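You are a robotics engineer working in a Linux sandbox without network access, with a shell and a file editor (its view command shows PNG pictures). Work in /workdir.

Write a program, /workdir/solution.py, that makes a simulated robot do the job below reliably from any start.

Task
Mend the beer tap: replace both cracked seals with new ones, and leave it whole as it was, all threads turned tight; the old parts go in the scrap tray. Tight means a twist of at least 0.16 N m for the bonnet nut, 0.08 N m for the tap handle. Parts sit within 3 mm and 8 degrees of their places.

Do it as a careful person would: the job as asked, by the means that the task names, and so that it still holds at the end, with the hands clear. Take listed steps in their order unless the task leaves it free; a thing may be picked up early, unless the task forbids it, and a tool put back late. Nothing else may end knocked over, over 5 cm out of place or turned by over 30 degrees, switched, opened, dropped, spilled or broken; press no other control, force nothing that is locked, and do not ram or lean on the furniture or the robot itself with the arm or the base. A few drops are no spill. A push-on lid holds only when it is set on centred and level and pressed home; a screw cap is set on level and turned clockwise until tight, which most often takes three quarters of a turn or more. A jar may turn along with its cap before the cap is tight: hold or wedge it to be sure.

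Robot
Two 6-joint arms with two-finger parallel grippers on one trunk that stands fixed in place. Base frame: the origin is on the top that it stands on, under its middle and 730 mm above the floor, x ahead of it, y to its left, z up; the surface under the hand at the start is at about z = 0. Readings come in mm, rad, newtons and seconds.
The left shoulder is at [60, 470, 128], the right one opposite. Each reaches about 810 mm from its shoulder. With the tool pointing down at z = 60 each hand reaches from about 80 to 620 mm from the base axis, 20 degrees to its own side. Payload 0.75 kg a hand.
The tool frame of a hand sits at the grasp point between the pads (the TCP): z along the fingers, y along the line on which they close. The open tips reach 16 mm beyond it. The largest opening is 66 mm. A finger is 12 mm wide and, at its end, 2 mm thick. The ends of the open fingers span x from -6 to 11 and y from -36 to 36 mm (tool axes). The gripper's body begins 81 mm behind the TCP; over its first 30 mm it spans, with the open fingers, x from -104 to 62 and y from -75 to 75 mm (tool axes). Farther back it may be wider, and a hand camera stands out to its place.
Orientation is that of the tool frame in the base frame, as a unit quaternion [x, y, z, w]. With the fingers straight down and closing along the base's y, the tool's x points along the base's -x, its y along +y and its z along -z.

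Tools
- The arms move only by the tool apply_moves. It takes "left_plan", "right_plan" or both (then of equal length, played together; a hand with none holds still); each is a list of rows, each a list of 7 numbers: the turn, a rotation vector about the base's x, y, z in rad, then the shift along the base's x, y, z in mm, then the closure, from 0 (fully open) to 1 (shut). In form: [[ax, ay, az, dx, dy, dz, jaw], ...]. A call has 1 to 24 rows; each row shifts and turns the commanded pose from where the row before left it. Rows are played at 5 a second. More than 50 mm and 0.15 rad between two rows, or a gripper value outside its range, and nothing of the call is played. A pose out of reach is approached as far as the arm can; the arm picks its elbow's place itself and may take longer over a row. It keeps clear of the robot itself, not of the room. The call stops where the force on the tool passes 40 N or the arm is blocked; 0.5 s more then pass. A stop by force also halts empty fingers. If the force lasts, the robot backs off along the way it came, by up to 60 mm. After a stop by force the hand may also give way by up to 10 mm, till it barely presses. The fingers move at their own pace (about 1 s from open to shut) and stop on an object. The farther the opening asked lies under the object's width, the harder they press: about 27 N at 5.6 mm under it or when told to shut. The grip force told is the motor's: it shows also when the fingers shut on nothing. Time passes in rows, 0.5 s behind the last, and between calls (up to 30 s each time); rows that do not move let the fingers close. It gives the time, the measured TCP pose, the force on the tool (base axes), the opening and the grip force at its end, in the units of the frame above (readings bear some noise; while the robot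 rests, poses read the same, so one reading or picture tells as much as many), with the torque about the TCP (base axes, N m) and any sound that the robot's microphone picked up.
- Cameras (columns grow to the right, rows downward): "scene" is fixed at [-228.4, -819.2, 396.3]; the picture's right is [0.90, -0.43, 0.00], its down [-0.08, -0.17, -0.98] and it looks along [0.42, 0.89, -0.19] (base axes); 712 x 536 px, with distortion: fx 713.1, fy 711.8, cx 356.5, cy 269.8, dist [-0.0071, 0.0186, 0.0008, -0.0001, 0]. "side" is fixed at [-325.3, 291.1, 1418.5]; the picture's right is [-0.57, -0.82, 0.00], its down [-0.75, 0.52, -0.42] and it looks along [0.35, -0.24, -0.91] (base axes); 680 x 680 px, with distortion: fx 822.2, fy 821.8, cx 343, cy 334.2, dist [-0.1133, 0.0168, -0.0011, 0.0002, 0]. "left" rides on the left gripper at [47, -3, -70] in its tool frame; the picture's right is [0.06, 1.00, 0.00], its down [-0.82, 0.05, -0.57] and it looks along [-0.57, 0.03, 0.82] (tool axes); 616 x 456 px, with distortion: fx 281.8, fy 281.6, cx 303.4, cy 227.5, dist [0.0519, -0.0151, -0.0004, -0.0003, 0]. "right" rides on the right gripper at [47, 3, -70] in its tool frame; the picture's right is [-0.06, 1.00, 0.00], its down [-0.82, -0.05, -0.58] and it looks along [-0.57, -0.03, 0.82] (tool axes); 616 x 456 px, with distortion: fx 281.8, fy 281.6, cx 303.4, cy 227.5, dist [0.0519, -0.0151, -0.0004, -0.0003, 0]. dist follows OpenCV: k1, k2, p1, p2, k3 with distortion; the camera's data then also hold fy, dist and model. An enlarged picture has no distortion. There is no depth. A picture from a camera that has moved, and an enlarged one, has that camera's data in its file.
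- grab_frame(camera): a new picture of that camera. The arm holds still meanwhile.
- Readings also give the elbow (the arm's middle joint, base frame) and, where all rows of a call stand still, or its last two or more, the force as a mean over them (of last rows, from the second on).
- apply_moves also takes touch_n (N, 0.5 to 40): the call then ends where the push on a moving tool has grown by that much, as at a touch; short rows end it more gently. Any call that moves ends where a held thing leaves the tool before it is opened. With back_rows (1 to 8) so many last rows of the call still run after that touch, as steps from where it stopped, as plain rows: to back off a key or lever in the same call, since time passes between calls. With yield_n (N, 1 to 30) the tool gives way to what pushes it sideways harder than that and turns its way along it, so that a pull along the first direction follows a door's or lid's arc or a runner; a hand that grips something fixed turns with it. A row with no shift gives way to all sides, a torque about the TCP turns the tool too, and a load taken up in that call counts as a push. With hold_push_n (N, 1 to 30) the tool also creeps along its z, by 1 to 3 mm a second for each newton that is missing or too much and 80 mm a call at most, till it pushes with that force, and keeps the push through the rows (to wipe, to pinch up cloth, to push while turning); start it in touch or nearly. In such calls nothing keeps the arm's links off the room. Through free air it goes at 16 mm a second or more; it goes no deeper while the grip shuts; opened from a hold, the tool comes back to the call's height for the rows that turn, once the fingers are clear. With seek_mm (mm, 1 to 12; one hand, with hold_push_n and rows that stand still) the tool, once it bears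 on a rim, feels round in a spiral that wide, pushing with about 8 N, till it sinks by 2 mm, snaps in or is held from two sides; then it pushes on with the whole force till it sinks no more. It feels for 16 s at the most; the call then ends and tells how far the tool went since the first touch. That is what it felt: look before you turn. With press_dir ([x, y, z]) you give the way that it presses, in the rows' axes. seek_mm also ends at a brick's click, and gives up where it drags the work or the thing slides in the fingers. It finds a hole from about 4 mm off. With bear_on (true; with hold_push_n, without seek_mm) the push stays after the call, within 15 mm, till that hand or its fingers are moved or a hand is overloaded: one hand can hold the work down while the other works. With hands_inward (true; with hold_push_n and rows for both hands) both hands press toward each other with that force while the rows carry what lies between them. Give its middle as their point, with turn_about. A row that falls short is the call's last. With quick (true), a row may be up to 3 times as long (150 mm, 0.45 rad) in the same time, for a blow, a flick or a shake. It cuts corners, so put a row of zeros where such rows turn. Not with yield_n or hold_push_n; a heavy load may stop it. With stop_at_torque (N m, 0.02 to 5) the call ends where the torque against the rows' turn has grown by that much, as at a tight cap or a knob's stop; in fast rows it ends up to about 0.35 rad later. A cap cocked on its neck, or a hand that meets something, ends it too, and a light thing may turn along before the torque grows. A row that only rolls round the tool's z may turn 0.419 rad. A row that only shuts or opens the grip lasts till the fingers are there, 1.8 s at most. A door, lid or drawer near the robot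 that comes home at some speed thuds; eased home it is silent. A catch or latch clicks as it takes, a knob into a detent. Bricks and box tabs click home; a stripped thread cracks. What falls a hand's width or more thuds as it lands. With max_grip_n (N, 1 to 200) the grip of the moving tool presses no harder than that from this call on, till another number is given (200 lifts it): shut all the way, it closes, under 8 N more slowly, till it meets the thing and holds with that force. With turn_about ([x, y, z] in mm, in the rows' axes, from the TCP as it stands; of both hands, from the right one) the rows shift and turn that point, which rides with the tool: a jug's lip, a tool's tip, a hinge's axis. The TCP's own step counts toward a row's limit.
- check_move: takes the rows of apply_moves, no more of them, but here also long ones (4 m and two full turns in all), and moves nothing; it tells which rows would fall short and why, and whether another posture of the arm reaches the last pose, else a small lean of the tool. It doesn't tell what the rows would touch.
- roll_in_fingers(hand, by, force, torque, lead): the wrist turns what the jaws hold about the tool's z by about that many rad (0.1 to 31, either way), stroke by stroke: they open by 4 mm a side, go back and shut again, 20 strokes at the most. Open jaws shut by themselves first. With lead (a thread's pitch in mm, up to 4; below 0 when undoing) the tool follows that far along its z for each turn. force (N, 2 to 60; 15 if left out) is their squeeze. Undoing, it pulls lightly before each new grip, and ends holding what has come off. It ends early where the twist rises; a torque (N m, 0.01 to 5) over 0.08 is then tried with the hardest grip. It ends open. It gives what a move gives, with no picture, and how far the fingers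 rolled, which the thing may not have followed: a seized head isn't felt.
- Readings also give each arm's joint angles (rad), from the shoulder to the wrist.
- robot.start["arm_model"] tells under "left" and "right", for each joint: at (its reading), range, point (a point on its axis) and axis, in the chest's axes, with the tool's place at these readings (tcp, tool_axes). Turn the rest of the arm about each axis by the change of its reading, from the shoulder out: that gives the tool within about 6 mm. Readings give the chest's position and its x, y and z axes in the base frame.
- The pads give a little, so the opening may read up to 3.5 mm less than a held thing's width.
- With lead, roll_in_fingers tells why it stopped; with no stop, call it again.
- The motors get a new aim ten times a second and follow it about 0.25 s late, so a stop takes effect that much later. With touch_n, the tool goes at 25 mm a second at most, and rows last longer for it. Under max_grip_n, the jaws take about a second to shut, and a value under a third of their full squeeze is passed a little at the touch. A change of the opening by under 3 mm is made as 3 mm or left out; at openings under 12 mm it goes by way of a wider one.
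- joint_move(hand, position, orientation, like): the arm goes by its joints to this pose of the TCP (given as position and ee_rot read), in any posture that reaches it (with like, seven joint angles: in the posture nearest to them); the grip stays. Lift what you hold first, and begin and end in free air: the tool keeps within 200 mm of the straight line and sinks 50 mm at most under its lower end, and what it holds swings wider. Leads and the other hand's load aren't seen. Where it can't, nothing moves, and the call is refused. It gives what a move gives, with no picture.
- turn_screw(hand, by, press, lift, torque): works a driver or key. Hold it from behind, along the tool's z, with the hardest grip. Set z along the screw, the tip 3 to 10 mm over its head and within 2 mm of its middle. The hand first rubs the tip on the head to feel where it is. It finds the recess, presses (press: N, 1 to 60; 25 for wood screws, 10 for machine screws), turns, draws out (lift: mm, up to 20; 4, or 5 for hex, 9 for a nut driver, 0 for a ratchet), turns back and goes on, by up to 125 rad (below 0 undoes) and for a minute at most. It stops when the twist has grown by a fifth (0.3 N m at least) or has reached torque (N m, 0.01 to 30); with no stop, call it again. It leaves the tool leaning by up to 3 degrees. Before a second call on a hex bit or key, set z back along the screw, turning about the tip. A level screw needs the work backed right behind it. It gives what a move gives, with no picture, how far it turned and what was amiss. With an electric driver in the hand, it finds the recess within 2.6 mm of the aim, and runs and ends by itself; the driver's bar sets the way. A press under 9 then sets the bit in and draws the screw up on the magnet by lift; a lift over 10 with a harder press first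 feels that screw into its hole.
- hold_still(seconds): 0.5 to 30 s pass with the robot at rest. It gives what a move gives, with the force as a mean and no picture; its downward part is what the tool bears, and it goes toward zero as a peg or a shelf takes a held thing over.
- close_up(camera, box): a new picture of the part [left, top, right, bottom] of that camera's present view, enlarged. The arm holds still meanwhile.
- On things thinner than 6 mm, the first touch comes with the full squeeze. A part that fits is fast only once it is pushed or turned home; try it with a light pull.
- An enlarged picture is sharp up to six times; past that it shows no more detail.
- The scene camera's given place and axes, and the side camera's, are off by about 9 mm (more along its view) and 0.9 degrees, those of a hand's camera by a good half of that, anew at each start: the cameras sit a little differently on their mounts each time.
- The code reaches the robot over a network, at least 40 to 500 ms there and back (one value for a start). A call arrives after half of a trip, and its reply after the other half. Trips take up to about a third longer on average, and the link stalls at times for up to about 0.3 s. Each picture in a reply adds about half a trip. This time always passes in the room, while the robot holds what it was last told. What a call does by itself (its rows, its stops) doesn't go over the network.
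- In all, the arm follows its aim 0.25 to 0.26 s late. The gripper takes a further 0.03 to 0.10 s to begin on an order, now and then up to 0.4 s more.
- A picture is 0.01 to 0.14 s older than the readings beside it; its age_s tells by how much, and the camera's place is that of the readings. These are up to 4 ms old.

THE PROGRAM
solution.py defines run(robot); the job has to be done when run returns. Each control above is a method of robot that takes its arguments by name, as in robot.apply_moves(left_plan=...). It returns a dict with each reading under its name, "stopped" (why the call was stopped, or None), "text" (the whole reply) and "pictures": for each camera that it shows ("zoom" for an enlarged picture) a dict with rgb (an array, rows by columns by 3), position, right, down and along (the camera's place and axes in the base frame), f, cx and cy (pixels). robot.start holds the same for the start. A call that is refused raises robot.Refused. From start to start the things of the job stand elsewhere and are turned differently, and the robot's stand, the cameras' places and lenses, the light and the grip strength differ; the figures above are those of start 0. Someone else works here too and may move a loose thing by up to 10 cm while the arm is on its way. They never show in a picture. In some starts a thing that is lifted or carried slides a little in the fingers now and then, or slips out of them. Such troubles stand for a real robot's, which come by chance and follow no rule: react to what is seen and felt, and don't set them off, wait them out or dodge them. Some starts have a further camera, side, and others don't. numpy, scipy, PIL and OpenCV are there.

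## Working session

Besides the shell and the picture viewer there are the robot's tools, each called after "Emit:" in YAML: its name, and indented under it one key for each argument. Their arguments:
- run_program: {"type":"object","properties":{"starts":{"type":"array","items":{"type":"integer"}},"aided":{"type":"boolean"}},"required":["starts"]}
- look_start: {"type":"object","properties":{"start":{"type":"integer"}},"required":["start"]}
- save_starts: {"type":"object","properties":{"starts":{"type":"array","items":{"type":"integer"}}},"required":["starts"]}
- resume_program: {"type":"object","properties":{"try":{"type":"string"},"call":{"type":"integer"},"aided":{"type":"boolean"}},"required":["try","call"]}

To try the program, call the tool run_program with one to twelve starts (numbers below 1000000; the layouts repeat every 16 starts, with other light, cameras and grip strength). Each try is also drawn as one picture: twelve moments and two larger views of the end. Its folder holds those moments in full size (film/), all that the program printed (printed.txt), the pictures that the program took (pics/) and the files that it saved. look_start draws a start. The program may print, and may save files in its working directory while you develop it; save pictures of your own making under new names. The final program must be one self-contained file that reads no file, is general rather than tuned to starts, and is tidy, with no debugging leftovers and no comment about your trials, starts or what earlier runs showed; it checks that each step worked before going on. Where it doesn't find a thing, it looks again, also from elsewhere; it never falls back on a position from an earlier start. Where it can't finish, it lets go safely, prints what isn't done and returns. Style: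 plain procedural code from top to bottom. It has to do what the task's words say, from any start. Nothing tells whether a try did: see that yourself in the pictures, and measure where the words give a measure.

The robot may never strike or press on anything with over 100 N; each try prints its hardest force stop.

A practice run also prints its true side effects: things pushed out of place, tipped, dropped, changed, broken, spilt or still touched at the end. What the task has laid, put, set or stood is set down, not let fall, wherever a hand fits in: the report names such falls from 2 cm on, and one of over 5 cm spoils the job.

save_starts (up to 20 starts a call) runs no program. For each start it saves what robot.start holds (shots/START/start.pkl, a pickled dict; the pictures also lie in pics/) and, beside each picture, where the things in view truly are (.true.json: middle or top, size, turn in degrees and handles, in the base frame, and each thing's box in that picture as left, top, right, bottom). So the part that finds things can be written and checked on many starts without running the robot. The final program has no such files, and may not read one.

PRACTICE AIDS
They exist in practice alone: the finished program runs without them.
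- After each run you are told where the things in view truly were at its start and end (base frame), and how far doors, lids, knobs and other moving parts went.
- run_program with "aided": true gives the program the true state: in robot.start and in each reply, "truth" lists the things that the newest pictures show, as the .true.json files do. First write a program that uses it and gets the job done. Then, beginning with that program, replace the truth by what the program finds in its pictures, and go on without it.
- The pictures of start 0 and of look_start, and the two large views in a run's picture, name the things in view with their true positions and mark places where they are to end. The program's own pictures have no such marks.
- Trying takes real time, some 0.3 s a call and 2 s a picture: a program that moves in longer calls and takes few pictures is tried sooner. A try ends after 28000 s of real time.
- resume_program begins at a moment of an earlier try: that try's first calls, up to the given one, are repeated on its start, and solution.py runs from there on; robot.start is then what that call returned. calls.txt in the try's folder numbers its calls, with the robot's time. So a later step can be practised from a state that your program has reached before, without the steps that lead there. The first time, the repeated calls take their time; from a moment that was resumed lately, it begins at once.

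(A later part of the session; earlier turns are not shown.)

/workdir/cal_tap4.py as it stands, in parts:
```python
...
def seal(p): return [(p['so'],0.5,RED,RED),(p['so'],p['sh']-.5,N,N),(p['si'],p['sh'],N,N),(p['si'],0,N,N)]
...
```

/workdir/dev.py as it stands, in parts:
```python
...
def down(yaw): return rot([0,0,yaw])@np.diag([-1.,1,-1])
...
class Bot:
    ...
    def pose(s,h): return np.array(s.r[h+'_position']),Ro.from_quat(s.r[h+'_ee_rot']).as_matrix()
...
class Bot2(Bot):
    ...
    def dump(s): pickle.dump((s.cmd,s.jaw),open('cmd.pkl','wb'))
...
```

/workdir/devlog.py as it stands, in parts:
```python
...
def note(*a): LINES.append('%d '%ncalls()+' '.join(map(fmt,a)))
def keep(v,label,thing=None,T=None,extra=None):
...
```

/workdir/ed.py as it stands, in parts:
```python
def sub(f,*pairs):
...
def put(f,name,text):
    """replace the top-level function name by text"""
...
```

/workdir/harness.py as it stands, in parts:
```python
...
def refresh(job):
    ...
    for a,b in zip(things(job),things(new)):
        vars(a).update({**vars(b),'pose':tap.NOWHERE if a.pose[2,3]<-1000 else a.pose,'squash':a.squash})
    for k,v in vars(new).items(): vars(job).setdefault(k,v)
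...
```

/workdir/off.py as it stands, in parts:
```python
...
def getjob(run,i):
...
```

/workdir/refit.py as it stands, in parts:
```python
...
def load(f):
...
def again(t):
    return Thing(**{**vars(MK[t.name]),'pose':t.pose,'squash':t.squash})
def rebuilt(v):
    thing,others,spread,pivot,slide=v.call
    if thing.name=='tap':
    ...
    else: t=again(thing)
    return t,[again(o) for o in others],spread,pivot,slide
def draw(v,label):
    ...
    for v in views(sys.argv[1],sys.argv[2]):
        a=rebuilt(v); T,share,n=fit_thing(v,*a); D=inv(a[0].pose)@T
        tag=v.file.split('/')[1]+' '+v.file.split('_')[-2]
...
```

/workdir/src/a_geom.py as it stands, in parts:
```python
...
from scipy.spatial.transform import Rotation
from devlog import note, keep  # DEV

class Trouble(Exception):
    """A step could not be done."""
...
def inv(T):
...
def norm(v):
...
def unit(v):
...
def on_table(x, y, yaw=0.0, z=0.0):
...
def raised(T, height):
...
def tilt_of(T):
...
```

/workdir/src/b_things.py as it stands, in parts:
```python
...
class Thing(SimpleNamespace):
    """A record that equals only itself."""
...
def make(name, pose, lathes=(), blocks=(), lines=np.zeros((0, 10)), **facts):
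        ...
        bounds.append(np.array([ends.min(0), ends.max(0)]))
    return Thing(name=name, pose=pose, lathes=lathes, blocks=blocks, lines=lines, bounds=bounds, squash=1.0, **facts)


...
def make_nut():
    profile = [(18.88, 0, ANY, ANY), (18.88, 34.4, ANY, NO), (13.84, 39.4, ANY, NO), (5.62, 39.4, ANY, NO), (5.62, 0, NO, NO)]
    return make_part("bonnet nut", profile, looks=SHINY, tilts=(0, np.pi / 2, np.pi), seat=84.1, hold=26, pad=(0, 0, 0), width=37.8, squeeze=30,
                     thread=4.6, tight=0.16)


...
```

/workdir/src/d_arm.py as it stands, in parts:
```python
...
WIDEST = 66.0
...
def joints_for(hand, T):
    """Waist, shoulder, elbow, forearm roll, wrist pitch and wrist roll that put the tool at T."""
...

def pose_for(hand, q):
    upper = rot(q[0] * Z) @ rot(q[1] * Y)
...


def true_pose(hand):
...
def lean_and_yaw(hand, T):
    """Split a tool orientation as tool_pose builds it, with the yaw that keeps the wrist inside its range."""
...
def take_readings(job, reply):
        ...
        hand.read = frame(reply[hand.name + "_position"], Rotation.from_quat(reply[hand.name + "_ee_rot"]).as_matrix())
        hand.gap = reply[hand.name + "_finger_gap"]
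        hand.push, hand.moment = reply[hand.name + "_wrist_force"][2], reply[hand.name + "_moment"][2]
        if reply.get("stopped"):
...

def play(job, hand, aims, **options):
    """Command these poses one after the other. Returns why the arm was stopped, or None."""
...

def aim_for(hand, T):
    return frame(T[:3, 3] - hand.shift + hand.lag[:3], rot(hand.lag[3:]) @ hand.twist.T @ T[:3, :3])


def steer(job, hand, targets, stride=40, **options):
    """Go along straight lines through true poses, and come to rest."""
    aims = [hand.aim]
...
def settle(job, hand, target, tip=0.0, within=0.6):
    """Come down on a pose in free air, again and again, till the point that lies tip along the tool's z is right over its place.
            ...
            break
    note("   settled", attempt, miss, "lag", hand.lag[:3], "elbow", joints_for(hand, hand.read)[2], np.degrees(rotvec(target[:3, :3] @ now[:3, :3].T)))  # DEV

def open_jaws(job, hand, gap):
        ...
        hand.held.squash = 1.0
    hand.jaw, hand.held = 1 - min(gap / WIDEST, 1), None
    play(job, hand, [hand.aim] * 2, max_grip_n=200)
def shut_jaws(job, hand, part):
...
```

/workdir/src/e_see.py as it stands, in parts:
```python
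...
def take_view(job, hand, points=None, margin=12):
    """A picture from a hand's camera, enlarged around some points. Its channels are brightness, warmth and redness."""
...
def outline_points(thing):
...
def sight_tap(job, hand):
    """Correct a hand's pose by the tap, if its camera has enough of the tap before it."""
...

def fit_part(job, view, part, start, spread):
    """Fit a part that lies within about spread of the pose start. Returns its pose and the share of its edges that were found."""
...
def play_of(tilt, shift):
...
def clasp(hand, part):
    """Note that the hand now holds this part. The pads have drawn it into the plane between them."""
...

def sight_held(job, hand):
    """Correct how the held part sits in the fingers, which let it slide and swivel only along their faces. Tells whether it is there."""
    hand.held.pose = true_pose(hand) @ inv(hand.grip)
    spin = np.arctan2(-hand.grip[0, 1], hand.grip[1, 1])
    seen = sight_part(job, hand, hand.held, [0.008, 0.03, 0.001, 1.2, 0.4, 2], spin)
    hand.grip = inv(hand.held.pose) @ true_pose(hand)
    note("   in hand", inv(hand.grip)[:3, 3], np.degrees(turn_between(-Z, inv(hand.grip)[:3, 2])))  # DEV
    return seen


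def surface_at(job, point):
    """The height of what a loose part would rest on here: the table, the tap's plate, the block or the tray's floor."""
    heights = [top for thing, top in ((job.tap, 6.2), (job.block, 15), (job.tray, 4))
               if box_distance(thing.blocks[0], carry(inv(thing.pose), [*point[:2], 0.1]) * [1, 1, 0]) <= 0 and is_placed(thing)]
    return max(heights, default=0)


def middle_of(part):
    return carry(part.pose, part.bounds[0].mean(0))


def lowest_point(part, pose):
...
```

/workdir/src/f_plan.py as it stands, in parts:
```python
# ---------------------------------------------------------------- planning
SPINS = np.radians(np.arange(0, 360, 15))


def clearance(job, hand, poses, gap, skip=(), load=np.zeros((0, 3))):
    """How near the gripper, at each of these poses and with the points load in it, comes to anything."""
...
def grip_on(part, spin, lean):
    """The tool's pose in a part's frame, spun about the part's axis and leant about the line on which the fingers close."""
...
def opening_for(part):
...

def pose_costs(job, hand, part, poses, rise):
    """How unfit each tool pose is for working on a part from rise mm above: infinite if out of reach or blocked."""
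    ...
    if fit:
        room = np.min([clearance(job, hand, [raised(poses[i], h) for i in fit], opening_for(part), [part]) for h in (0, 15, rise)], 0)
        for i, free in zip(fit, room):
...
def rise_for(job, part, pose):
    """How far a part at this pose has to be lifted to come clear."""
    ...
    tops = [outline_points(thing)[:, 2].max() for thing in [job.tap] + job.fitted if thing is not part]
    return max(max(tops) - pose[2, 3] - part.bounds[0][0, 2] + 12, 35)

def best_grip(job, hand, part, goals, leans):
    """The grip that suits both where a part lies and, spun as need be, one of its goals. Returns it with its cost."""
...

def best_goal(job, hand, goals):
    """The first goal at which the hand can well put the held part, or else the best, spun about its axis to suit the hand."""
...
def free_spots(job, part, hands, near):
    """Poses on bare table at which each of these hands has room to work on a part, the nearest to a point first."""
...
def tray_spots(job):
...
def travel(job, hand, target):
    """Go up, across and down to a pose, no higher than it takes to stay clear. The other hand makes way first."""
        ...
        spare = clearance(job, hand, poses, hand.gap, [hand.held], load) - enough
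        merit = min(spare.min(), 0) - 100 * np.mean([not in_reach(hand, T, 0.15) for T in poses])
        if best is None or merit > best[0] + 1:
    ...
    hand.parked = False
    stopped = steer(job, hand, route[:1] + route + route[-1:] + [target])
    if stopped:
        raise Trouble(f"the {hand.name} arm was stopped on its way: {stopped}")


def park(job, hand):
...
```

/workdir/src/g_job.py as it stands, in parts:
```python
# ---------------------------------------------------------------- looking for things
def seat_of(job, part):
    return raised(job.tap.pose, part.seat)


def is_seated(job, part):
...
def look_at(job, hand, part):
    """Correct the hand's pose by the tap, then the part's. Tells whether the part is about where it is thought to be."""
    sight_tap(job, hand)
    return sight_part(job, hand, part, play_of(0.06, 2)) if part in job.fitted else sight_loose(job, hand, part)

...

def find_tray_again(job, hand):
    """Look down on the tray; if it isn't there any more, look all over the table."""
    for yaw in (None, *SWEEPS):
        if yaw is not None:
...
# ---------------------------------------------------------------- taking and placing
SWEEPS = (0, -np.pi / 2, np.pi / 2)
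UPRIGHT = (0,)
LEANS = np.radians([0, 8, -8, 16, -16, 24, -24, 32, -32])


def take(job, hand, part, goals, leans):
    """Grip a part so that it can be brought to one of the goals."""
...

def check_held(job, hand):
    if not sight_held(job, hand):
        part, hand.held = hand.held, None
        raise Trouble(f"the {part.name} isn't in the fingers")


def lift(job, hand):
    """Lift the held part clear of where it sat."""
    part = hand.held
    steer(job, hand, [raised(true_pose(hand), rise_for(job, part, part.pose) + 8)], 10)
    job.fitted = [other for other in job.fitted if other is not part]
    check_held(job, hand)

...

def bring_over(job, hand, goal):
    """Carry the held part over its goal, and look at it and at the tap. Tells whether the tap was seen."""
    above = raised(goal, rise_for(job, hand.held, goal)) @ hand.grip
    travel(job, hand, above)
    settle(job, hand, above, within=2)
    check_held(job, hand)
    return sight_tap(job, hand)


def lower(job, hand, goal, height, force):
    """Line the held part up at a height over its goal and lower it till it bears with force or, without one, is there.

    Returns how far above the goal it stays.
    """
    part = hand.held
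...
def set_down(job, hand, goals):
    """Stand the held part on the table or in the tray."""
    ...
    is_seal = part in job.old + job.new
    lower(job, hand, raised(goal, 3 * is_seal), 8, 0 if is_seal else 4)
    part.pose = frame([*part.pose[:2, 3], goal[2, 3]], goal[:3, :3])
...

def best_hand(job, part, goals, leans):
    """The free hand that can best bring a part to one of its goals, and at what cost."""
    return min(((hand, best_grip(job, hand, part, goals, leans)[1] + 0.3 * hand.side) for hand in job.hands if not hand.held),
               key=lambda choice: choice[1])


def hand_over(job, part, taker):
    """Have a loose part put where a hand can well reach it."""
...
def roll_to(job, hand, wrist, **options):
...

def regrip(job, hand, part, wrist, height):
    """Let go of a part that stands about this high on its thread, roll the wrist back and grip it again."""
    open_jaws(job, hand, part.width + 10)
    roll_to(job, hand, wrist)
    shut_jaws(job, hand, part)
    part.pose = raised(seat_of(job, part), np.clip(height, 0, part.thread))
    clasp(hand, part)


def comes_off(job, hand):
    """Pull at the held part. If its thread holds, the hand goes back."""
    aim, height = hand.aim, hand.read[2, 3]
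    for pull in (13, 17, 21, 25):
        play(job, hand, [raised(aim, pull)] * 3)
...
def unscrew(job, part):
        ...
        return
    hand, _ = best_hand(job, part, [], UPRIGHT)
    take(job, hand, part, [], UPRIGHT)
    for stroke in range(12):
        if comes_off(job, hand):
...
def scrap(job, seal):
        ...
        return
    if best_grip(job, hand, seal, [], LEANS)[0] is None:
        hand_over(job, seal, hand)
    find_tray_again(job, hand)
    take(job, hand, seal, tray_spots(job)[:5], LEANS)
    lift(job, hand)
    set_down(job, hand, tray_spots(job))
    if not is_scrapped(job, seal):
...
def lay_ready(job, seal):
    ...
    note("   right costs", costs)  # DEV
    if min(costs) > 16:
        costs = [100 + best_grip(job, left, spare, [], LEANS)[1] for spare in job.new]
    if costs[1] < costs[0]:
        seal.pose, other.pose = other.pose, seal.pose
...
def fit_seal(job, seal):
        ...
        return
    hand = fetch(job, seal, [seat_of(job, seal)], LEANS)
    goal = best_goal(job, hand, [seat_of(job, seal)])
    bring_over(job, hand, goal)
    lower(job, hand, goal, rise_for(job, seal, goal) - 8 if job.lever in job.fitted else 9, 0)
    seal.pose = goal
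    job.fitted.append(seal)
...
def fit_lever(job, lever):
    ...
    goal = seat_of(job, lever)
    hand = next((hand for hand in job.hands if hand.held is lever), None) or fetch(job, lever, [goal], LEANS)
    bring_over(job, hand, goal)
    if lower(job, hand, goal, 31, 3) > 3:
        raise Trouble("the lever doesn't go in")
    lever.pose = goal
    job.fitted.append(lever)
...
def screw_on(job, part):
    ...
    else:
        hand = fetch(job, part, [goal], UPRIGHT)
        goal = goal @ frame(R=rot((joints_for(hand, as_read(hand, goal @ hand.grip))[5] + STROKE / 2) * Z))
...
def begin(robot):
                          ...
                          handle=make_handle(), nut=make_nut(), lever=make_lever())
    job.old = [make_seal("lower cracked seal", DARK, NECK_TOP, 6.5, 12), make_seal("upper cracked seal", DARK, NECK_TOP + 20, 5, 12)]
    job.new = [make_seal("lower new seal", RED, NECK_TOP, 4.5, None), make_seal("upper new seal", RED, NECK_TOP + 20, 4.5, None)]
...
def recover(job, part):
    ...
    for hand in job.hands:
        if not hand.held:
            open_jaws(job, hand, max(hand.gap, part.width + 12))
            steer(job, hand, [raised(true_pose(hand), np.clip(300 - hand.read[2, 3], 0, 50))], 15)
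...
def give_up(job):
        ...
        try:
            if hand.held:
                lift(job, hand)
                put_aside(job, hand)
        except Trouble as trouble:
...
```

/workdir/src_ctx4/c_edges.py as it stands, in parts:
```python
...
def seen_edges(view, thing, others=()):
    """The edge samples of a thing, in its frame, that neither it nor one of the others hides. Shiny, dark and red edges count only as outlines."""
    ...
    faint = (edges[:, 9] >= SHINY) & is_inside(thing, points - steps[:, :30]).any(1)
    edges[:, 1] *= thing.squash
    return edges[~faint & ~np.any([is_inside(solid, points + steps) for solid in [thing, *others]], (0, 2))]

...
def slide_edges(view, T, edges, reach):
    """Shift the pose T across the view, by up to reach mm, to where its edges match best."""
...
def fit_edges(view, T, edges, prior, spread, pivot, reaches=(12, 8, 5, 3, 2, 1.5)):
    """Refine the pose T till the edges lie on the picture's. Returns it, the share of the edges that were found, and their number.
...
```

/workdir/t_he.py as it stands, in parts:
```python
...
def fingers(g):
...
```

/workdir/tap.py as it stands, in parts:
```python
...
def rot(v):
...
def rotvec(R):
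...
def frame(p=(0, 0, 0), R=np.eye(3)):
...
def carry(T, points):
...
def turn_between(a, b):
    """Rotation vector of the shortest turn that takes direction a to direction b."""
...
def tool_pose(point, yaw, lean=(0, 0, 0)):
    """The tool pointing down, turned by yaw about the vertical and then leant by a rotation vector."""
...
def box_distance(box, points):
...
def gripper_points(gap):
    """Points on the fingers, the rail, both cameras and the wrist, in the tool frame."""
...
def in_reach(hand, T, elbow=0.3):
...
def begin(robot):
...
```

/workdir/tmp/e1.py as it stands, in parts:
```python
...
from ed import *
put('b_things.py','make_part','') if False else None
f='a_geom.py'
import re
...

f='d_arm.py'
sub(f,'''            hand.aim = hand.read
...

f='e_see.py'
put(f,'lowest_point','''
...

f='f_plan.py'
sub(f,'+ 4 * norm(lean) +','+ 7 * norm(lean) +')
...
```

View /workdir/tmp/m.png

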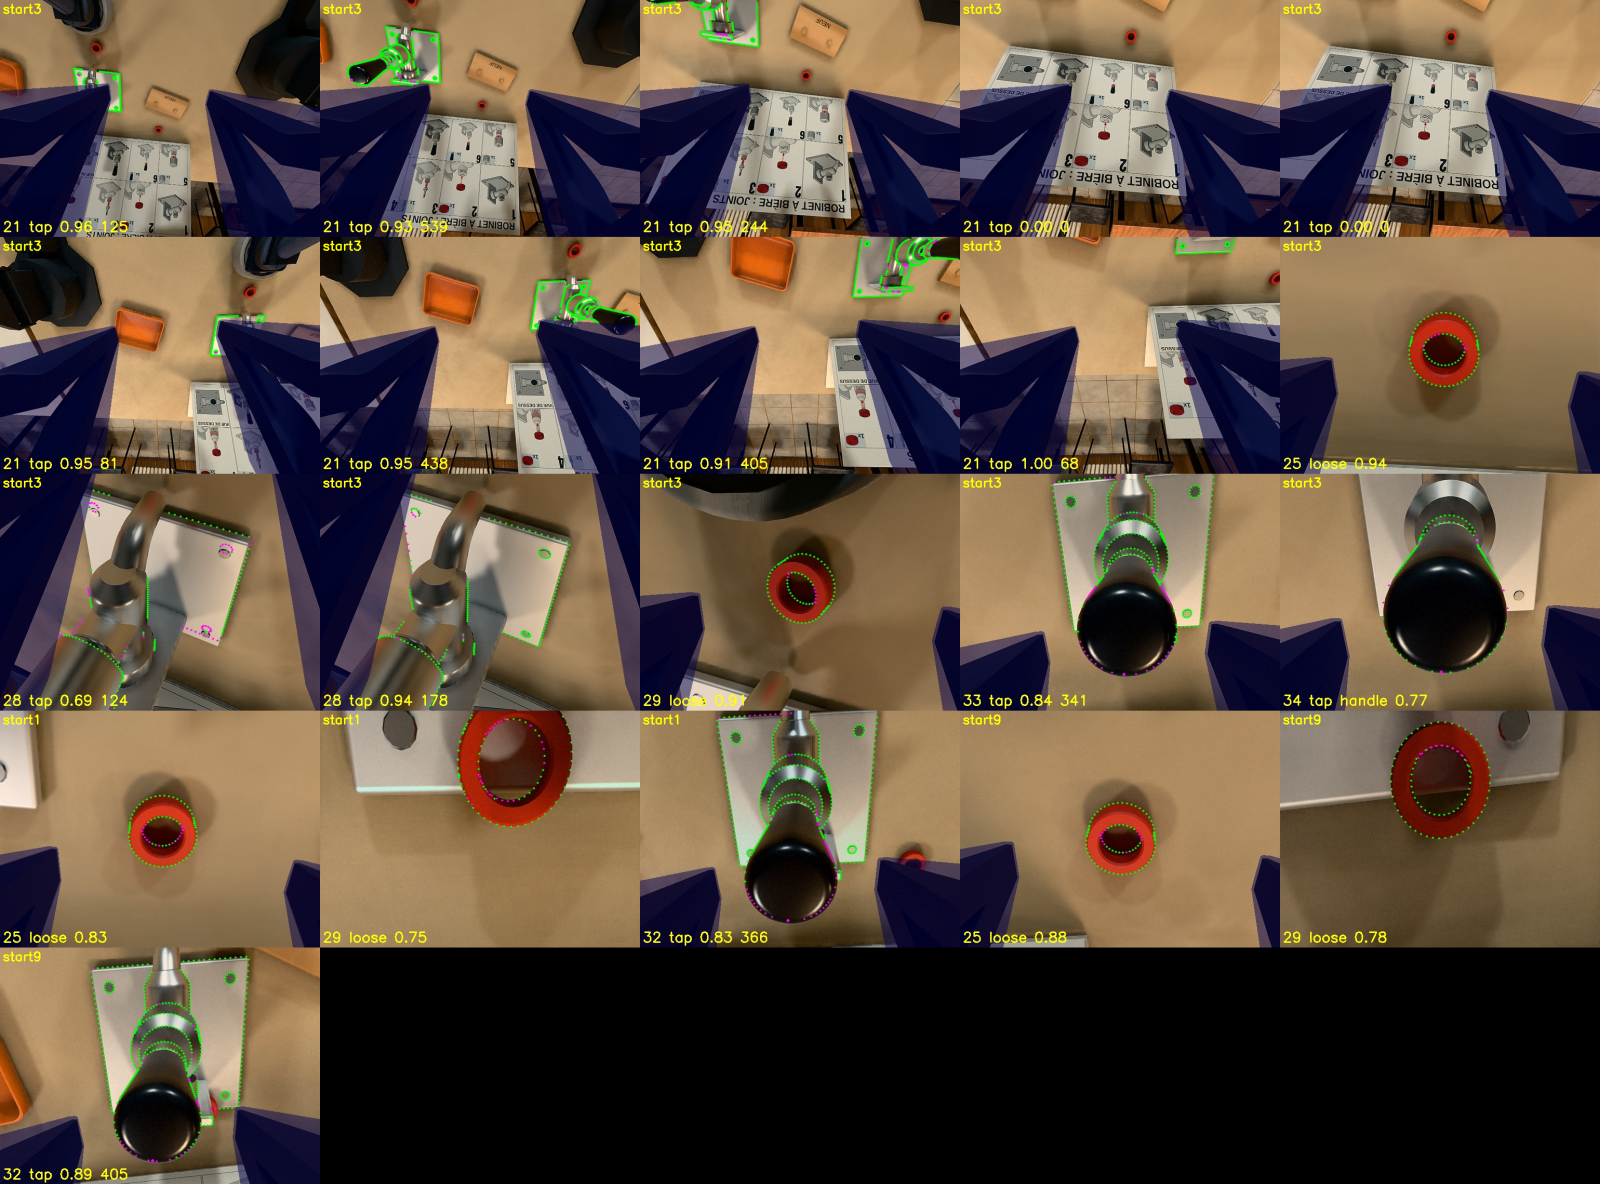

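```bash
cd /workdir; cat > solution.py <<'EOT'
import sys; sys.path.insert(0,'/workdir')
import tap,numpy as np,pickle
def run(robot):
    job=tap.begin(robot); h=job.hands[0]; rng=np.random.default_rng(0); out=[]
    while len(out)<700:
        a=rng.uniform(0,6.28); l=rng.uniform(0,0.42)*(rng.random()<0.6)
        T=tap.tool_pose([rng.uniform(20,150),rng.uniform(-10,130),rng.choice([20,60,130])],rng.uniform(-3.14,3.14),[l*np.cos(a),l*np.sin(a),0])
        c=min(tap.box_distance(b,tap.carry(T,tap.gripper_points(50))).min() for b in job.robot_body.bounds)
        if not(tap.in_reach(h,T) and -12<c<45): continue
        S=tap.frame([260,260,T[2,3]],T[:3,:3]); P=tap.poses_between(h,h.aim,S,1000); P=P[3::4]+[S,T]
        rows=[];last=h.aim
        for p in P: rows.append([*tap.rotvec(p[:3,:3]@last[:3,:3].T).tolist(),*(p[:3,3]-last[:3,3]).tolist(),0.25]); last=p
        r=robot.check_move(left_plan=rows); out.append((T,c,r['text'],len(rows)))
    pickle.dump(out,open('/workdir/tmp/mast.pkl','wb'))
    for o in out[:4]: print(round(o[1],1),o[3],o[2][:300])
EOT
```

```text
(no output)
```

Emit:
run_program:
  starts: [3]
  aided: true

```text
start 3: the program ran to its end; ended at 284 s after 702 calls; force stops 0; side effects: none; picture: runs/050_start3/film.png
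truly, at the start (base frame, mm): new seal middle [317.0, 185.0, 5.0], turned 43.0 degrees; tap lever middle [175.0, 0.0, 109.0], turned -90.0 degrees; new seal middle [81.0, 6.0, 5.0], turned -64.0 degrees; bonnet nut middle [175.0, 0.0, 103.0], turned -90.0 degrees; tap handle middle [175.0, 0.0, 175.0], turned -90.0 degrees; tap scrap top [175.0, -274.0, 4.0], turned -107.0 degrees; leaflet middle [469.0, 99.0, 133.0], turned -90.0 degrees; spares block middle [215.0, 199.0, 8.0], turned -106.0 degrees; scrap tray middle [175.0, -274.0, 13.0], turned -107.0 degrees
truly, at the end (base frame, mm): new seal middle [317.0, 185.0, 5.0], turned 43.0 degrees; tap lever middle [175.0, 0.0, 109.0], turned -90.0 degrees; new seal middle [81.0, 6.0, 5.0], turned -64.0 degrees; bonnet nut middle [175.0, 0.0, 103.0], turned -90.0 degrees; tap handle middle [175.0, 0.0, 175.0], turned -90.0 degrees; tap scrap top [175.0, -274.0, 4.0], turned -107.0 degrees; scrap tray middle [175.0, -274.0, 13.0], turned -107.0 degrees; spares block middle [215.0, 199.0, 8.0], turned -106.0 degrees
15.7 3 every row is in reach
30.4 6 left hand would fall short: row 6 (row 6: joint 6 at its end (1 is at the shoulder); short by 296.0 mm and 0.0 rad; another posture of the arm reaches the last pose)
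35.3 3 every row is in reach
4.1 3 every row is in reach
```

```bash
cd /workdir; python - <<'EOT'
import pickle,re,collections
from off import *
D=pickle.load(open('tmp/mast.pkl','rb'))
C=collections.Counter(re.sub(r'[\d.]+','#',t)[:130] for _,_,t,_ in D)
for k,v in C.most_common(6): print(v,k)
R=[(T,c,'every row' in t) for T,c,t,n in D if 'every row' in t or ('joint' not in t and 'stretch' not in t)]
c=np.array([r[1] for r in R]); ok=np.array([r[2] for r in R])
for a in range(-12,45,4): s=(c>=a)&(c<a+4); print(a,s.sum(),round(ok[s].mean(),2),end=' | ')
print()
for T,c_,o in sorted([r for r in R if not r[2]],key=lambda r:-r[1])[:14]:
    l=turn_between(-Z,T[:3,2]); y=rot(-l)@T[:3,1]; print(round(c_),T[:3,3],np.degrees(l[:2]),round(np.degrees(np.arctan2(-y[0],y[1]))))
EOT
```

```text
596 every row is in reach
52 left hand would fall short: row # (row #: joint # at its end (# is at the shoulder); short by # mm and # rad; another posture of t
33 left hand would fall short: row # (row #: the arm would meet the robot's body; short by # mm and # rad; no clear posture reaches t
12 left hand would fall short: row #, # (row #: joint # at its end (# is at the shoulder); short by # mm and # rad; another posture o
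5 left hand would fall short: row # (row #: joint # at its end (# is at the shoulder); short by # mm and # rad; no clear posture rea
2 left hand would fall short: row # (row #: the arm would meet the robot's body; short by # mm and # rad; another posture of the arm
-12 54 0.72 | -8 50 0.7 | -4 48 0.9 | 0 44 1.0 | 4 42 1.0 | 8 53 1.0 | 12 46 1.0 | 16 44 1.0 | 20 44 1.0 | 24 50 1.0 | 28 42 1.0 | 32 38 1.0 | 36 40 1.0 | 40 28 1.0 | 44 8 1.0 | 
-2 [81.1 40.5 20. ] [ 0.6 11.9] 77
-2 [64.8 54.3 20. ] [ 0. -0.] 4
-4 [97.6 -3.3 20. ] [-10.6   7.5] 77
-4 [37.8 91.9 20. ] [ 1.7 12.4] -36
-4 [99.5 14.9 20. ] [3.4 4.7] -62
-4 [56.3 57.9 20. ] [-10.1   3.3] -86
-5 [74.2 32.5 20. ] [ 2.6 20.3] 69
-5 [20.  78.5 20. ] [ 0. -0.] -72
-6 [66.2 31.2 20. ] [-19.9  -8.4] 1
-6 [61.1  1.2 20. ] [12.1 17.3] 23
-6 [74.  2. 60.] [-0.4 -0.2] -150
-6 [54.6 67.  60. ] [ 0. -0.] -35
-6 [93.9 26.9 20. ] [-3.6 -2.1] -117
-6 [63.6 11.6 60. ] [ 0. -0.] 36
```

```bash
cd /workdir; cat > tmp/e2.py <<'EOT'
import sys; sys.path.insert(0,'/workdir')
from ed import *
sub('b_things.py','hold=26,','hold=27,')
f='d_arm.py'
put(f,'pose_for','')
sub(f,'''        hand.gap = reply[hand.name + "_finger_gap"]
''','''        hand.gap, hand.squeeze = reply[hand.name + "_finger_gap"], reply[hand.name + "_finger_force"]
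''')
put(f,'aim_for','''
def aim_for(hand, T):
    """The command that brings the tool to a true pose. The straighter the arm, the more it sags."""
    sag = np.interp(joints_for(hand, T)[2], [0.7, 1.6], [9, 1])
    return frame(T[:3, 3] - hand.shift + hand.lag[:3] + sag * Z, rot(hand.lag[3:]) @ hand.twist.T @ T[:3, :3])
''')
sub(f,'''    note("   settled",''','''    audit(job, hand)  # DEV
    note("   settled",''')
put(f,'pinch','''
def squeeze_felt(job, hand):
    forces = []
    for _ in range(3):
        play(job, hand, [hand.aim])
        forces.append(hand.squeeze)
    return np.mean(forces)


def pinch(job, hand, part):
    """Close on a soft ring just enough to hold it, so that it stays nearly round. The jaws land only roughly where they are sent."""
    gap = part.width - 3.6
    for _ in range(6):
        open_jaws(job, hand, part.width + 8)
        open_jaws(job, hand, gap)
        force = squeeze_felt(job, hand)
        note("   pinch", gap, hand.gap, force)  # DEV
        if 1.4 < force < 3.2:
            break
        gap += 0.5 * np.sign(force - 2)
''')
sub(f,'''    if hand.held:
        hand.held.squash = 1.0
    hand.jaw, hand.held =''','''    hand.jaw, hand.held =''')
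sub('a_geom.py','import note, keep','import note, keep, audit')
sub('b_things.py','bounds=bounds, squash=1.0, **facts','bounds=bounds, **facts')
sub('c_edges.py','''    edges[:, 1] *= thing.squash
''','')

f='e_see.py'
put(f,'sight_part','''
def sight_part(job, hand, part, spread):
    """Take a close look at a part where it is thought to be, and correct its pose. Tells whether it is there."""
    view = take_view(job, hand, outline_points(part), 8 + 6 * max(spread))
    T, share = fit_part(job, view, part, part.pose, spread)
    keep(view, "%s %.2f" % (part.name, share), part, T)  # DEV
    note("   part", part.name, round(share, 2), T[:3, 3] - part.pose[:3, 3], np.degrees(turn_between(part.pose[:3, 2], T[:3, 2])))  # DEV
    if share > 0.35:
        part.pose = T
    return share > 0.35
''')
put(f,'sight_held','''
def sight_held(job, hand):
    """Correct how the held part sits in the fingers, which let it slide and swivel only along their faces. Tells whether it was seen."""
    part = hand.held
    view = take_view(job, hand, outline_points(part), 24)
    spin = frame(R=rot(np.arctan2(-hand.grip[0, 1], hand.grip[1, 1]) * Z))
    shapes = [Thing(**vars(part), squash=squash) for squash in ((1,) if part.squeeze else (0.88, 0.84, 0.92, 0.96, 1))]
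    hold, fits = frame(part.hold * Z), []
    for swivel in (0, 0.2, -0.2, 0.45, -0.45):
        start = part.pose @ spin @ hold @ frame(R=rot(swivel * Y)) @ inv(hold)
        fits += [fit_part(job, view, part, start, [0.015, 0.1, 0.001, 3, 0.6, 3], shape) for shape in shapes]
        T, share = max(fits, key=lambda fit: fit[1])
        if share > 0.7:
            break
    fit_part(job, view, part, T, play_of(0.01, 0.2), shapes[int(np.argmax([f[1] for f in fits])) % len(shapes)]); keep(view, "held %.2f" % share, part, T)  # DEV
    if share > 0.45:
        part.pose = T @ inv(spin)
        hand.grip = inv(part.pose) @ true_pose(hand)
    note("   in hand", round(share, 2), len(fits), inv(hand.grip)[:3, 3], np.degrees(turn_between(-Z, inv(hand.grip)[:3, 2])))  # DEV
    return share > 0.45
''')
put(f,'fit_part','''
def fit_part(job, view, part, start, spread, squash=1.0):
    """Fit a part that lies within about spread of the pose start. Returns its pose and the share of its edges that were found."""
    others = [job.tap] + [other for other in job.parts if other is not part]
    T, share, count = fit_thing(view, Thing(**{**vars(part), "pose": start}), others, spread, part.hold * Z, 2.5 * max(spread), squash)
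    return T, share * (count >= 20)
''')
sub(f,'''    shapes = [Thing(**vars(part), squash=squash) for squash in ((1,) if part.squeeze else (0.88, 0.84, 0.92, 0.96, 1))]
''','''    squashes = (1,) if part.squeeze else (0.88, 0.84, 0.92, 0.96, 1)
''',', shape) for shape in shapes]',', squash) for squash in squashes]','shapes[int(np.argmax([f[1] for f in fits])) % len(shapes)]','squashes[int(np.argmax([f[1] for f in fits])) % len(squashes)]')
put(f,'fit_thing','''
def fit_thing(view, thing, others, spread, pivot, slide, squash=1.0):
    """Fit a thing, squashed along its y, to a view from where it is thought to be. Returns its pose, and the share and number of edges found."""
    view.call = thing, [Thing(**vars(o)) for o in others], spread, pivot, slide, squash  # DEV
    moved, shape = Thing(**vars(thing)), np.where(np.arange(10) == 1, squash, 1)
    edges = seen_edges(view, moved, others) * shape
    if len(edges) < 15:
        return thing.pose, 0.0, 0
    start = slide_edges(view, thing.pose, edges, slide)
    moved.pose = fit_edges(view, start, edges, thing.pose, spread, pivot, (20, 12, 8, 5)[slide < 10:])[0]
    return fit_edges(view, moved.pose, seen_edges(view, moved, others) * shape, thing.pose, spread, pivot, (5, 3, 2, 1.5))
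''')

f='f_plan.py'
sub(f,'def pose_costs(job, hand, part, poses, rise):','def pose_costs(job, hand, part, poses, rise, gap=None):',
 'for i in fit], opening_for(part), [part])','for i in fit], gap or opening_for(part), [part])',
 'return max(max(tops) - pose[2, 3] - part.bounds[0][0, 2] + 12, 35)','return max(max(tops) - pose[2, 3] - part.bounds[0][0, 2] + 18, 35)',
'''def best_goal(job''','''def best_hook(job, hand, ring):
    """The tool's pose in a ring's frame in which an open finger in its bore can best draw it toward the other finger, and the cost."""
    level = frame(middle_of(ring) - 6 * Z)
    ways = [(level @ grip_on(ring, spin, lean), side * Y) for spin, lean, side in product(SPINS, LEANS[:5], (-1, 1))]
    costs = sum(pose_costs(job, hand, ring, [T @ frame((WIDEST / 2 + 1 + drawn) * way) for T, way in ways], 45, WIDEST)
                for drawn in (0, DRAW / 2, DRAW))
    T, way = ways[costs.argmin()]
    return inv(ring.pose) @ T @ frame((WIDEST / 2 + 1) * way), costs.min()


def best_goal(job''',
'SPINS = np.radians(np.arange(0, 360, 15))\n','''SPINS = np.radians(np.arange(0, 360, 15))
UPRIGHT, LEANS, STEEP = (0,), np.radians([0, 8, -8, 16, -16, 24, -24, 32, -32]), np.radians([45, -45, 35, -35, 55, -55, 65, -65])
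DRAW = 60
''',
'''    stopped = steer(job, hand, route[:1] + route + route[-1:] + [target])
    if stopped:
''','''    stopped = steer(job, hand, route[:1] + route + route[-1:] + [target])
    if stopped == "out of reach" and norm(true_pose(hand)[:2, 3] - target[:2, 3]) < 60:
        stopped = steer(job, hand, [raised(target, max(true_pose(hand)[2, 3] - target[2, 3] - 10, 0)), target])
    if stopped:
''','not in_reach(hand, T, 0.15)','not in_reach(hand, T, 0.25)')

f='g_job.py'
sub(f,'''SWEEPS = (0, -np.pi / 2, np.pi / 2)
UPRIGHT = (0,)
LEANS = np.radians([0, 8, -8, 16, -16, 24, -24, 32, -32])


''','','''looking for things
''','''looking for things
SWEEPS = (0, -np.pi / 2, np.pi / 2)


''')
put(f,'take','''
def approach(job, hand, part, gap, plan):
    """Bring the open fingers to a part, by sight. plan() gives the tool's pose in the part's frame, and its cost. Returns that pose."""
    open_jaws(job, hand, max(gap, 50))
    for _ in range(4):
        grip, cost = plan()
        if np.isinf(cost):
            raise Trouble(f"the {hand.name} hand can't get at the {part.name}")
        rise = max(outline_points(part)[:, 2].max() + 30 - (part.pose @ grip)[2, 3], 35)
        note("   grip", cost, np.degrees(np.r_[lean_and_yaw(hand, part.pose @ grip)]))  # DEV
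        travel(job, hand, raised(part.pose @ grip, rise))
        before = part.pose
        if not look_at(job, hand, part):
            raise Trouble(f"the {part.name} isn't where it was")
        if norm(part.pose[:3, 3] - before[:3, 3]) < 6 and norm(part.pose[:3, 2] - before[:3, 2]) < 0.12:
            part.pose = frame(part.pose[:3, 3], rot(turn_between(before[:3, 2], part.pose[:3, 2])) @ before[:3, :3])
            break
    else:
        raise Trouble(f"the {part.name} can't be made out")
    open_jaws(job, hand, gap)
    steer(job, hand, [raised(part.pose @ grip, rise)], 15)
    settle(job, hand, raised(part.pose @ grip, 10), part.pad[2], 2)
    if part in job.fitted:
        sight_tap(job, hand)
    sight_part(job, hand, part, play_of(0.02, 1.5))
    settle(job, hand, part.pose @ grip, part.pad[2])
    return grip


def take(job, hand, part, goals, leans):
    """Grip a part so that it can be brought to one of the goals."""
    note("TAKE", hand.name, part.name)  # DEV
    approach(job, hand, part, opening_for(part), lambda: best_grip(job, hand, part, goals, leans))
    (shut_jaws if part.squeeze else pinch)(job, hand, part)
    note("   gap", hand.gap)  # DEV
    if not part.width - 6.5 < hand.gap < part.width + 2:
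        raise Trouble(f"the fingers missed the {part.name}")
    clasp(hand, part)


def hook_out(job, ring):
    """Draw a ring out of a place that is too narrow to grip it in."""
    hand = min(free_hands(job), key=lambda hand: best_hook(job, hand, ring)[1])
    note("HOOK", hand.name)  # DEV
    grip = approach(job, hand, ring, WIDEST, lambda: best_hook(job, hand, ring))
    start = ring.pose @ grip
    draw = frame(DRAW * unit((start[:3, 3] - middle_of(ring)) @ start[:3, 1] * start[:3, 1]))
    steer(job, hand, [draw @ start], 4)
    ring.pose = draw @ ring.pose
    steer(job, hand, [raised(draw @ start, 50)], 10)
    if not look_at(job, hand, ring):
        raise Trouble(f"the {ring.name} hasn't followed the finger")
''')
put(f,'check_held','''
def check_held(job, hand):
    """Make sure that the held part is still in the fingers. Tells whether it was seen there, not just felt."""
    part = hand.held
    if hand.gap > part.width - 7:
        if sight_held(job, hand):
            return True
        if part.squeeze or squeeze_felt(job, hand) > 0.8:
            return False
    hand.held = None
    raise Trouble(f"the {part.name} isn't in the fingers")
''')
put(f,'bring_over','''
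def bring_over(job, hand, goal):
    """Carry the held part over its goal, and look at it and at the tap. Tells whether both were seen."""
    for _ in range(3):
        above = raised(goal, rise_for(job, hand.held, goal)) @ hand.grip
        travel(job, hand, above)
        settle(job, hand, above, within=2.5)
        grip, seen = hand.grip, check_held(job, hand)
        if np.isinf(pose_costs(job, hand, hand.held, [goal @ hand.grip], 20, hand.held.width + 12)[0]):
            raise Trouble(f"the {hand.held.name} sits badly in the fingers")
        if norm(rotvec(grip[:3, :3].T @ hand.grip[:3, :3])) < 0.08:
            return sight_tap(job, hand) and seen
    return False
''')
put(f,'lower','''
def lower(job, hand, goal, height, force, slack):
    """Line the held part up at a height over its goal and lower it till it bears with force or, without one, is there.

    Where it catches more than slack above the goal, it is moved round in ever wider circles. Tells whether it got down.
    """
    part = hand.held
    settle(job, hand, raised(goal, height) @ hand.grip, carry(inv(hand.grip), part.bounds[0][0, 2] * Z)[2], 0.5 if height > 8 else 1.5)
    free, radius = hand.push, 0
    while radius < 10 and height > -18:
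        above, load = part.pose[2, 3] - goal[2, 3], hand.push - free
        note("   down", height, part.pose[:3, 3] - goal[:3, 3], load)  # DEV
        if above < slack and (load > (force or 4) or not force and above < 0.7):
            return True
        if load > 5:
            radius += 2
            circles = [goal @ on_table(radius * np.cos(a), radius * np.sin(a), 0.02 * radius * np.sin(1.5 * a), height) for a in np.arange(21) * 0.6]
            steer(job, hand, [T @ hand.grip for T in circles + [raised(goal, height)]])
        else:
            height -= 4 if above > 5 else 1.5
            steer(job, hand, [raised(goal, height) @ hand.grip], 4)
    return False


def insert(job, hand, goal, height, force):
    """Put the held part on the tap, lining it up at a height over its goal."""
    if not bring_over(job, hand, goal):
        raise Trouble(f"the {hand.held.name} can't be lined up with the tap")
    if not lower(job, hand, goal, height, force, 4.5):
        raise Trouble(f"the {hand.held.name} doesn't go down into its place")
''')
sub(f,'8, 0 if is_seal else 4)','8, 0 if is_seal else 4, np.inf)',
'''def best_hand(job, part, goals, leans):
    """The free hand that can best bring a part to one of its goals, and at what cost."""
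    return min(((hand, best_grip(job, hand, part, goals, leans)[1] + 0.3 * hand.side) for hand in job.hands if not hand.held),
               key=lambda choice: choice[1])
''','''def free_hands(job):
    return [hand for hand in job.hands if not hand.held]


def best_hand(job, hands, part, goals, leans):
    """Which of these hands can best bring a part to one of its goals, and at what cost."""
    return min(((hand, best_grip(job, hand, part, goals, leans)[1] + 0.3 * hand.side) for hand in hands), key=lambda choice: choice[1])
''')
put(f,'hand_over','''
def make_ready(job, hands, part, goals, leans):
    """See to it that one of these hands can bring a part to one of its goals. Returns that hand.

    If need be, the part is first hooked out of a narrow place, stood up, or moved to where both hands reach it.
    """
    for attempt in range(5):
        hand, cost = best_hand(job, hands, part, goals, leans)
        note("   ready?", hand.name, cost)  # DEV
        if cost < 22 + 10 * attempt or part in job.fitted and cost < np.inf:
            return hand
        spots = list(islice(free_spots(job, part, hands[-1:] + free_hands(job), (job.tap.pose[:3, 3] + part.pose[:3, 3]) / 2), 8))
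        ways = LEANS if tilt_of(part.pose) < 0.9 else STEEP
        helper, cost = best_hand(job, free_hands(job), part, spots[:1], ways)
        if cost > 22 + 10 * attempt and part in job.old + job.new and part not in job.fitted and tilt_of(part.pose) < 0.9:
            hook_out(job, part)
        else:
            take(job, helper, part, spots[:1], ways)
            lift(job, helper)
            set_down(job, helper, spots)
    raise Trouble(f"there is no way to get at the {part.name}")
''')
put(f,'fetch','''
def fetch(job, hands, part, goals, leans):
    """Pick a part up with the hand that can best bring it to one of its goals. Returns that hand."""
    hand = make_ready(job, hands, part, goals, leans)
    take(job, hand, part, goals, leans)
    lift(job, hand)
    return hand
''')
put(f,'regrip','''
def regrip(job, hand, part, wrist, height):
    """Let go of a part that stands about this high on its thread, roll the wrist back and grip it again."""
    open_jaws(job, hand, part.width + 10)
    part.pose = raised(seat_of(job, part), np.clip(height, 0, part.thread))
    roll_to(job, hand, wrist)
    sunk = part.pose[2, 3] + part.hold - true_pose(hand)[2, 3]
    if abs(sunk) > 2:
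        play(job, hand, [raised(hand.aim, 15), raised(hand.aim, 15), raised(hand.aim, 0.7 * sunk)])
    note("   regrip", sunk, part.pose[2, 3] + part.hold - true_pose(hand)[2, 3], true_pose(hand)[:2, 3] - part.pose[:2, 3])  # DEV
    shut_jaws(job, hand, part)
    clasp(hand, part)
''')
sub(f,'''    hand, _ = best_hand(job, part, [], UPRIGHT)
    take(job, hand, part, [], UPRIGHT)
    for''','''    hand, _ = best_hand(job, job.hands, part, [], UPRIGHT)
    take(job, hand, part, [], UPRIGHT)
    for''','hand, _ = best_hand(job, part, [], UPRIGHT)','hand, _ = best_hand(job, job.hands, part, [], UPRIGHT)',
'''    if best_grip(job, hand, seal, [], LEANS)[0] is None:
        hand_over(job, seal, hand)
    find_tray_again(job, hand)
    take(job, hand, seal, tray_spots(job)[:5], LEANS)
    lift(job, hand)
''','''    find_tray_again(job, hand)
    fetch(job, [hand], seal, tray_spots(job)[:5], LEANS)
''',
'''    if min(costs) > 16:
        costs =''','''    if min(costs) > 22:
        costs =''','''    if min(costs) > 16:
        hand_over(job, seal, right)
''','''    make_ready(job, [right], seal, seat, LEANS)
''',
'''    hand = fetch(job, seal, [seat_of(job, seal)], LEANS)
    goal = best_goal(job, hand, [seat_of(job, seal)])
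    bring_over(job, hand, goal)
    lower(job, hand, goal, rise_for(job, seal, goal) - 8 if job.lever in job.fitted else 9, 0)
''','''    hand = fetch(job, free_hands(job), seal, [seat_of(job, seal)], LEANS)
    goal = best_goal(job, hand, [seat_of(job, seal)])
    insert(job, hand, goal, 44 if job.lever in job.fitted else 9, 0)
''',
'''or fetch(job, lever, [goal], LEANS)
    bring_over(job, hand, goal)
    if lower(job, hand, goal, 31, 3) > 3:
        raise Trouble("the lever doesn't go in")
''','''or fetch(job, job.hands, lever, [goal], LEANS)
    insert(job, hand, goal, 31, 3)
''',
'''fetch(job, part, [goal], UPRIGHT)''','''fetch(job, job.hands, part, [goal], UPRIGHT)''',
'''        bring_over(job, hand, goal)
        if lower(job, hand, goal, 34 if part is job.nut else 11, 5) > 4:
            raise Trouble(f"the {part.name} doesn't go down on its thread")
''','''        insert(job, hand, goal, 34 if part is job.nut else 11, 5)
''',
'''        if not hand.held:
            open_jaws(job, hand, max''','''        if not hand.held and not hand.parked:
            open_jaws(job, hand, max''',
'NECK_TOP, 6.5, 12)','NECK_TOP, 5.5, 12)')
EOT
python tmp/e2.py; cat >> devlog.py <<'EOT'
def audit(job,hand):
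    if not ON[0] or not hand.held: return
    tr=ROBOT[0].log[-1][2].get('truth'); part=hand.held
    if not tr or abs(part.pose[:2,3]-job.tap.pose[:2,3]).max()>10: return
    key={'lever':'tap lever'}.get(part.name,part.name.replace('upper ','').replace('lower ',''))
    import tap
    mid=tap.middle_of(part); C=[np.array(t['centre']) for t in tr if t['name']==key and 'centre' in t]
    if not C: return
    c=min(C,key=lambda c:np.linalg.norm(c-mid)); t0=np.round(job.tap.pose[:3,3]/25)*25
    e=(mid-job.tap.pose[:3,3])-(c-t0)
    note('   ERR',part.name,e,'tool',tap.true_pose(hand)[:3,:3].T@e)
EOT
sed -i "s/,'squash':a.squash//" harness.py; sed -i "s/,'squash':t.squash//; s/thing,others,spread,pivot,slide=v.call/thing,others,spread,pivot,slide,*sq=v.call/; s/return t,\[again(o) for o in others\],spread,pivot,slide/return t,[again(o) for o in others],spread,pivot,slide,*sq/" refit.py; ./go.sh; python undef.py; python - <<'EOT'
from off import *
import time
job=getjob('047_start3',9); seal=job.new[1]
for h in job.hands:
    t=time.time(); g,c=best_hook(job,h,seal); T=seal.pose@g; print(h.name,c,T[:3,3],np.degrees(np.r_[lean_and_yaw(h,T)]),time.time()-t)
for run in ('047_start1','047_start9'):
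    job=getjob(run,2); job.fitted=[job.lever]; job.parts=job.fitted+job.new; seal=job.new[1]
    for h in job.hands:
        g,c=best_grip(job,h,seal,[seat_of(job,seal)],LEANS); print(run,seal.pose[:3,3],h.name,c,g is not None and np.degrees(np.r_[lean_and_yaw(h,seal.pose@g)]),best_hook(job,h,seal)[1])
EOT
```

```text
unused top set()
left 21.31051596466314 [80.8 52.4 18.2] [   0.    0.   -0. -180.] 0.92889404296875
right 23.76941393961796 [80.8 52.4 18.2] [  0.   0.  -0. 180.] 0.8576617240905762
047_start1 [201.8 -16.    5.6] left 17.077199483836633 [  2.1   7.7  -0.  -15. ] inf
047_start1 [201.8 -16.    5.6] right 17.077199483836633 [  2.1   7.7  -0.  -15. ] inf
047_start9 [256.5 -21.1   5.6] left 13.560835551747445 [ 0.  0. -0. 30.] inf
047_start9 [256.5 -21.1   5.6] right 11.826292476464458 [ 0.  0. -0. 30.] 27.50691187101277
```

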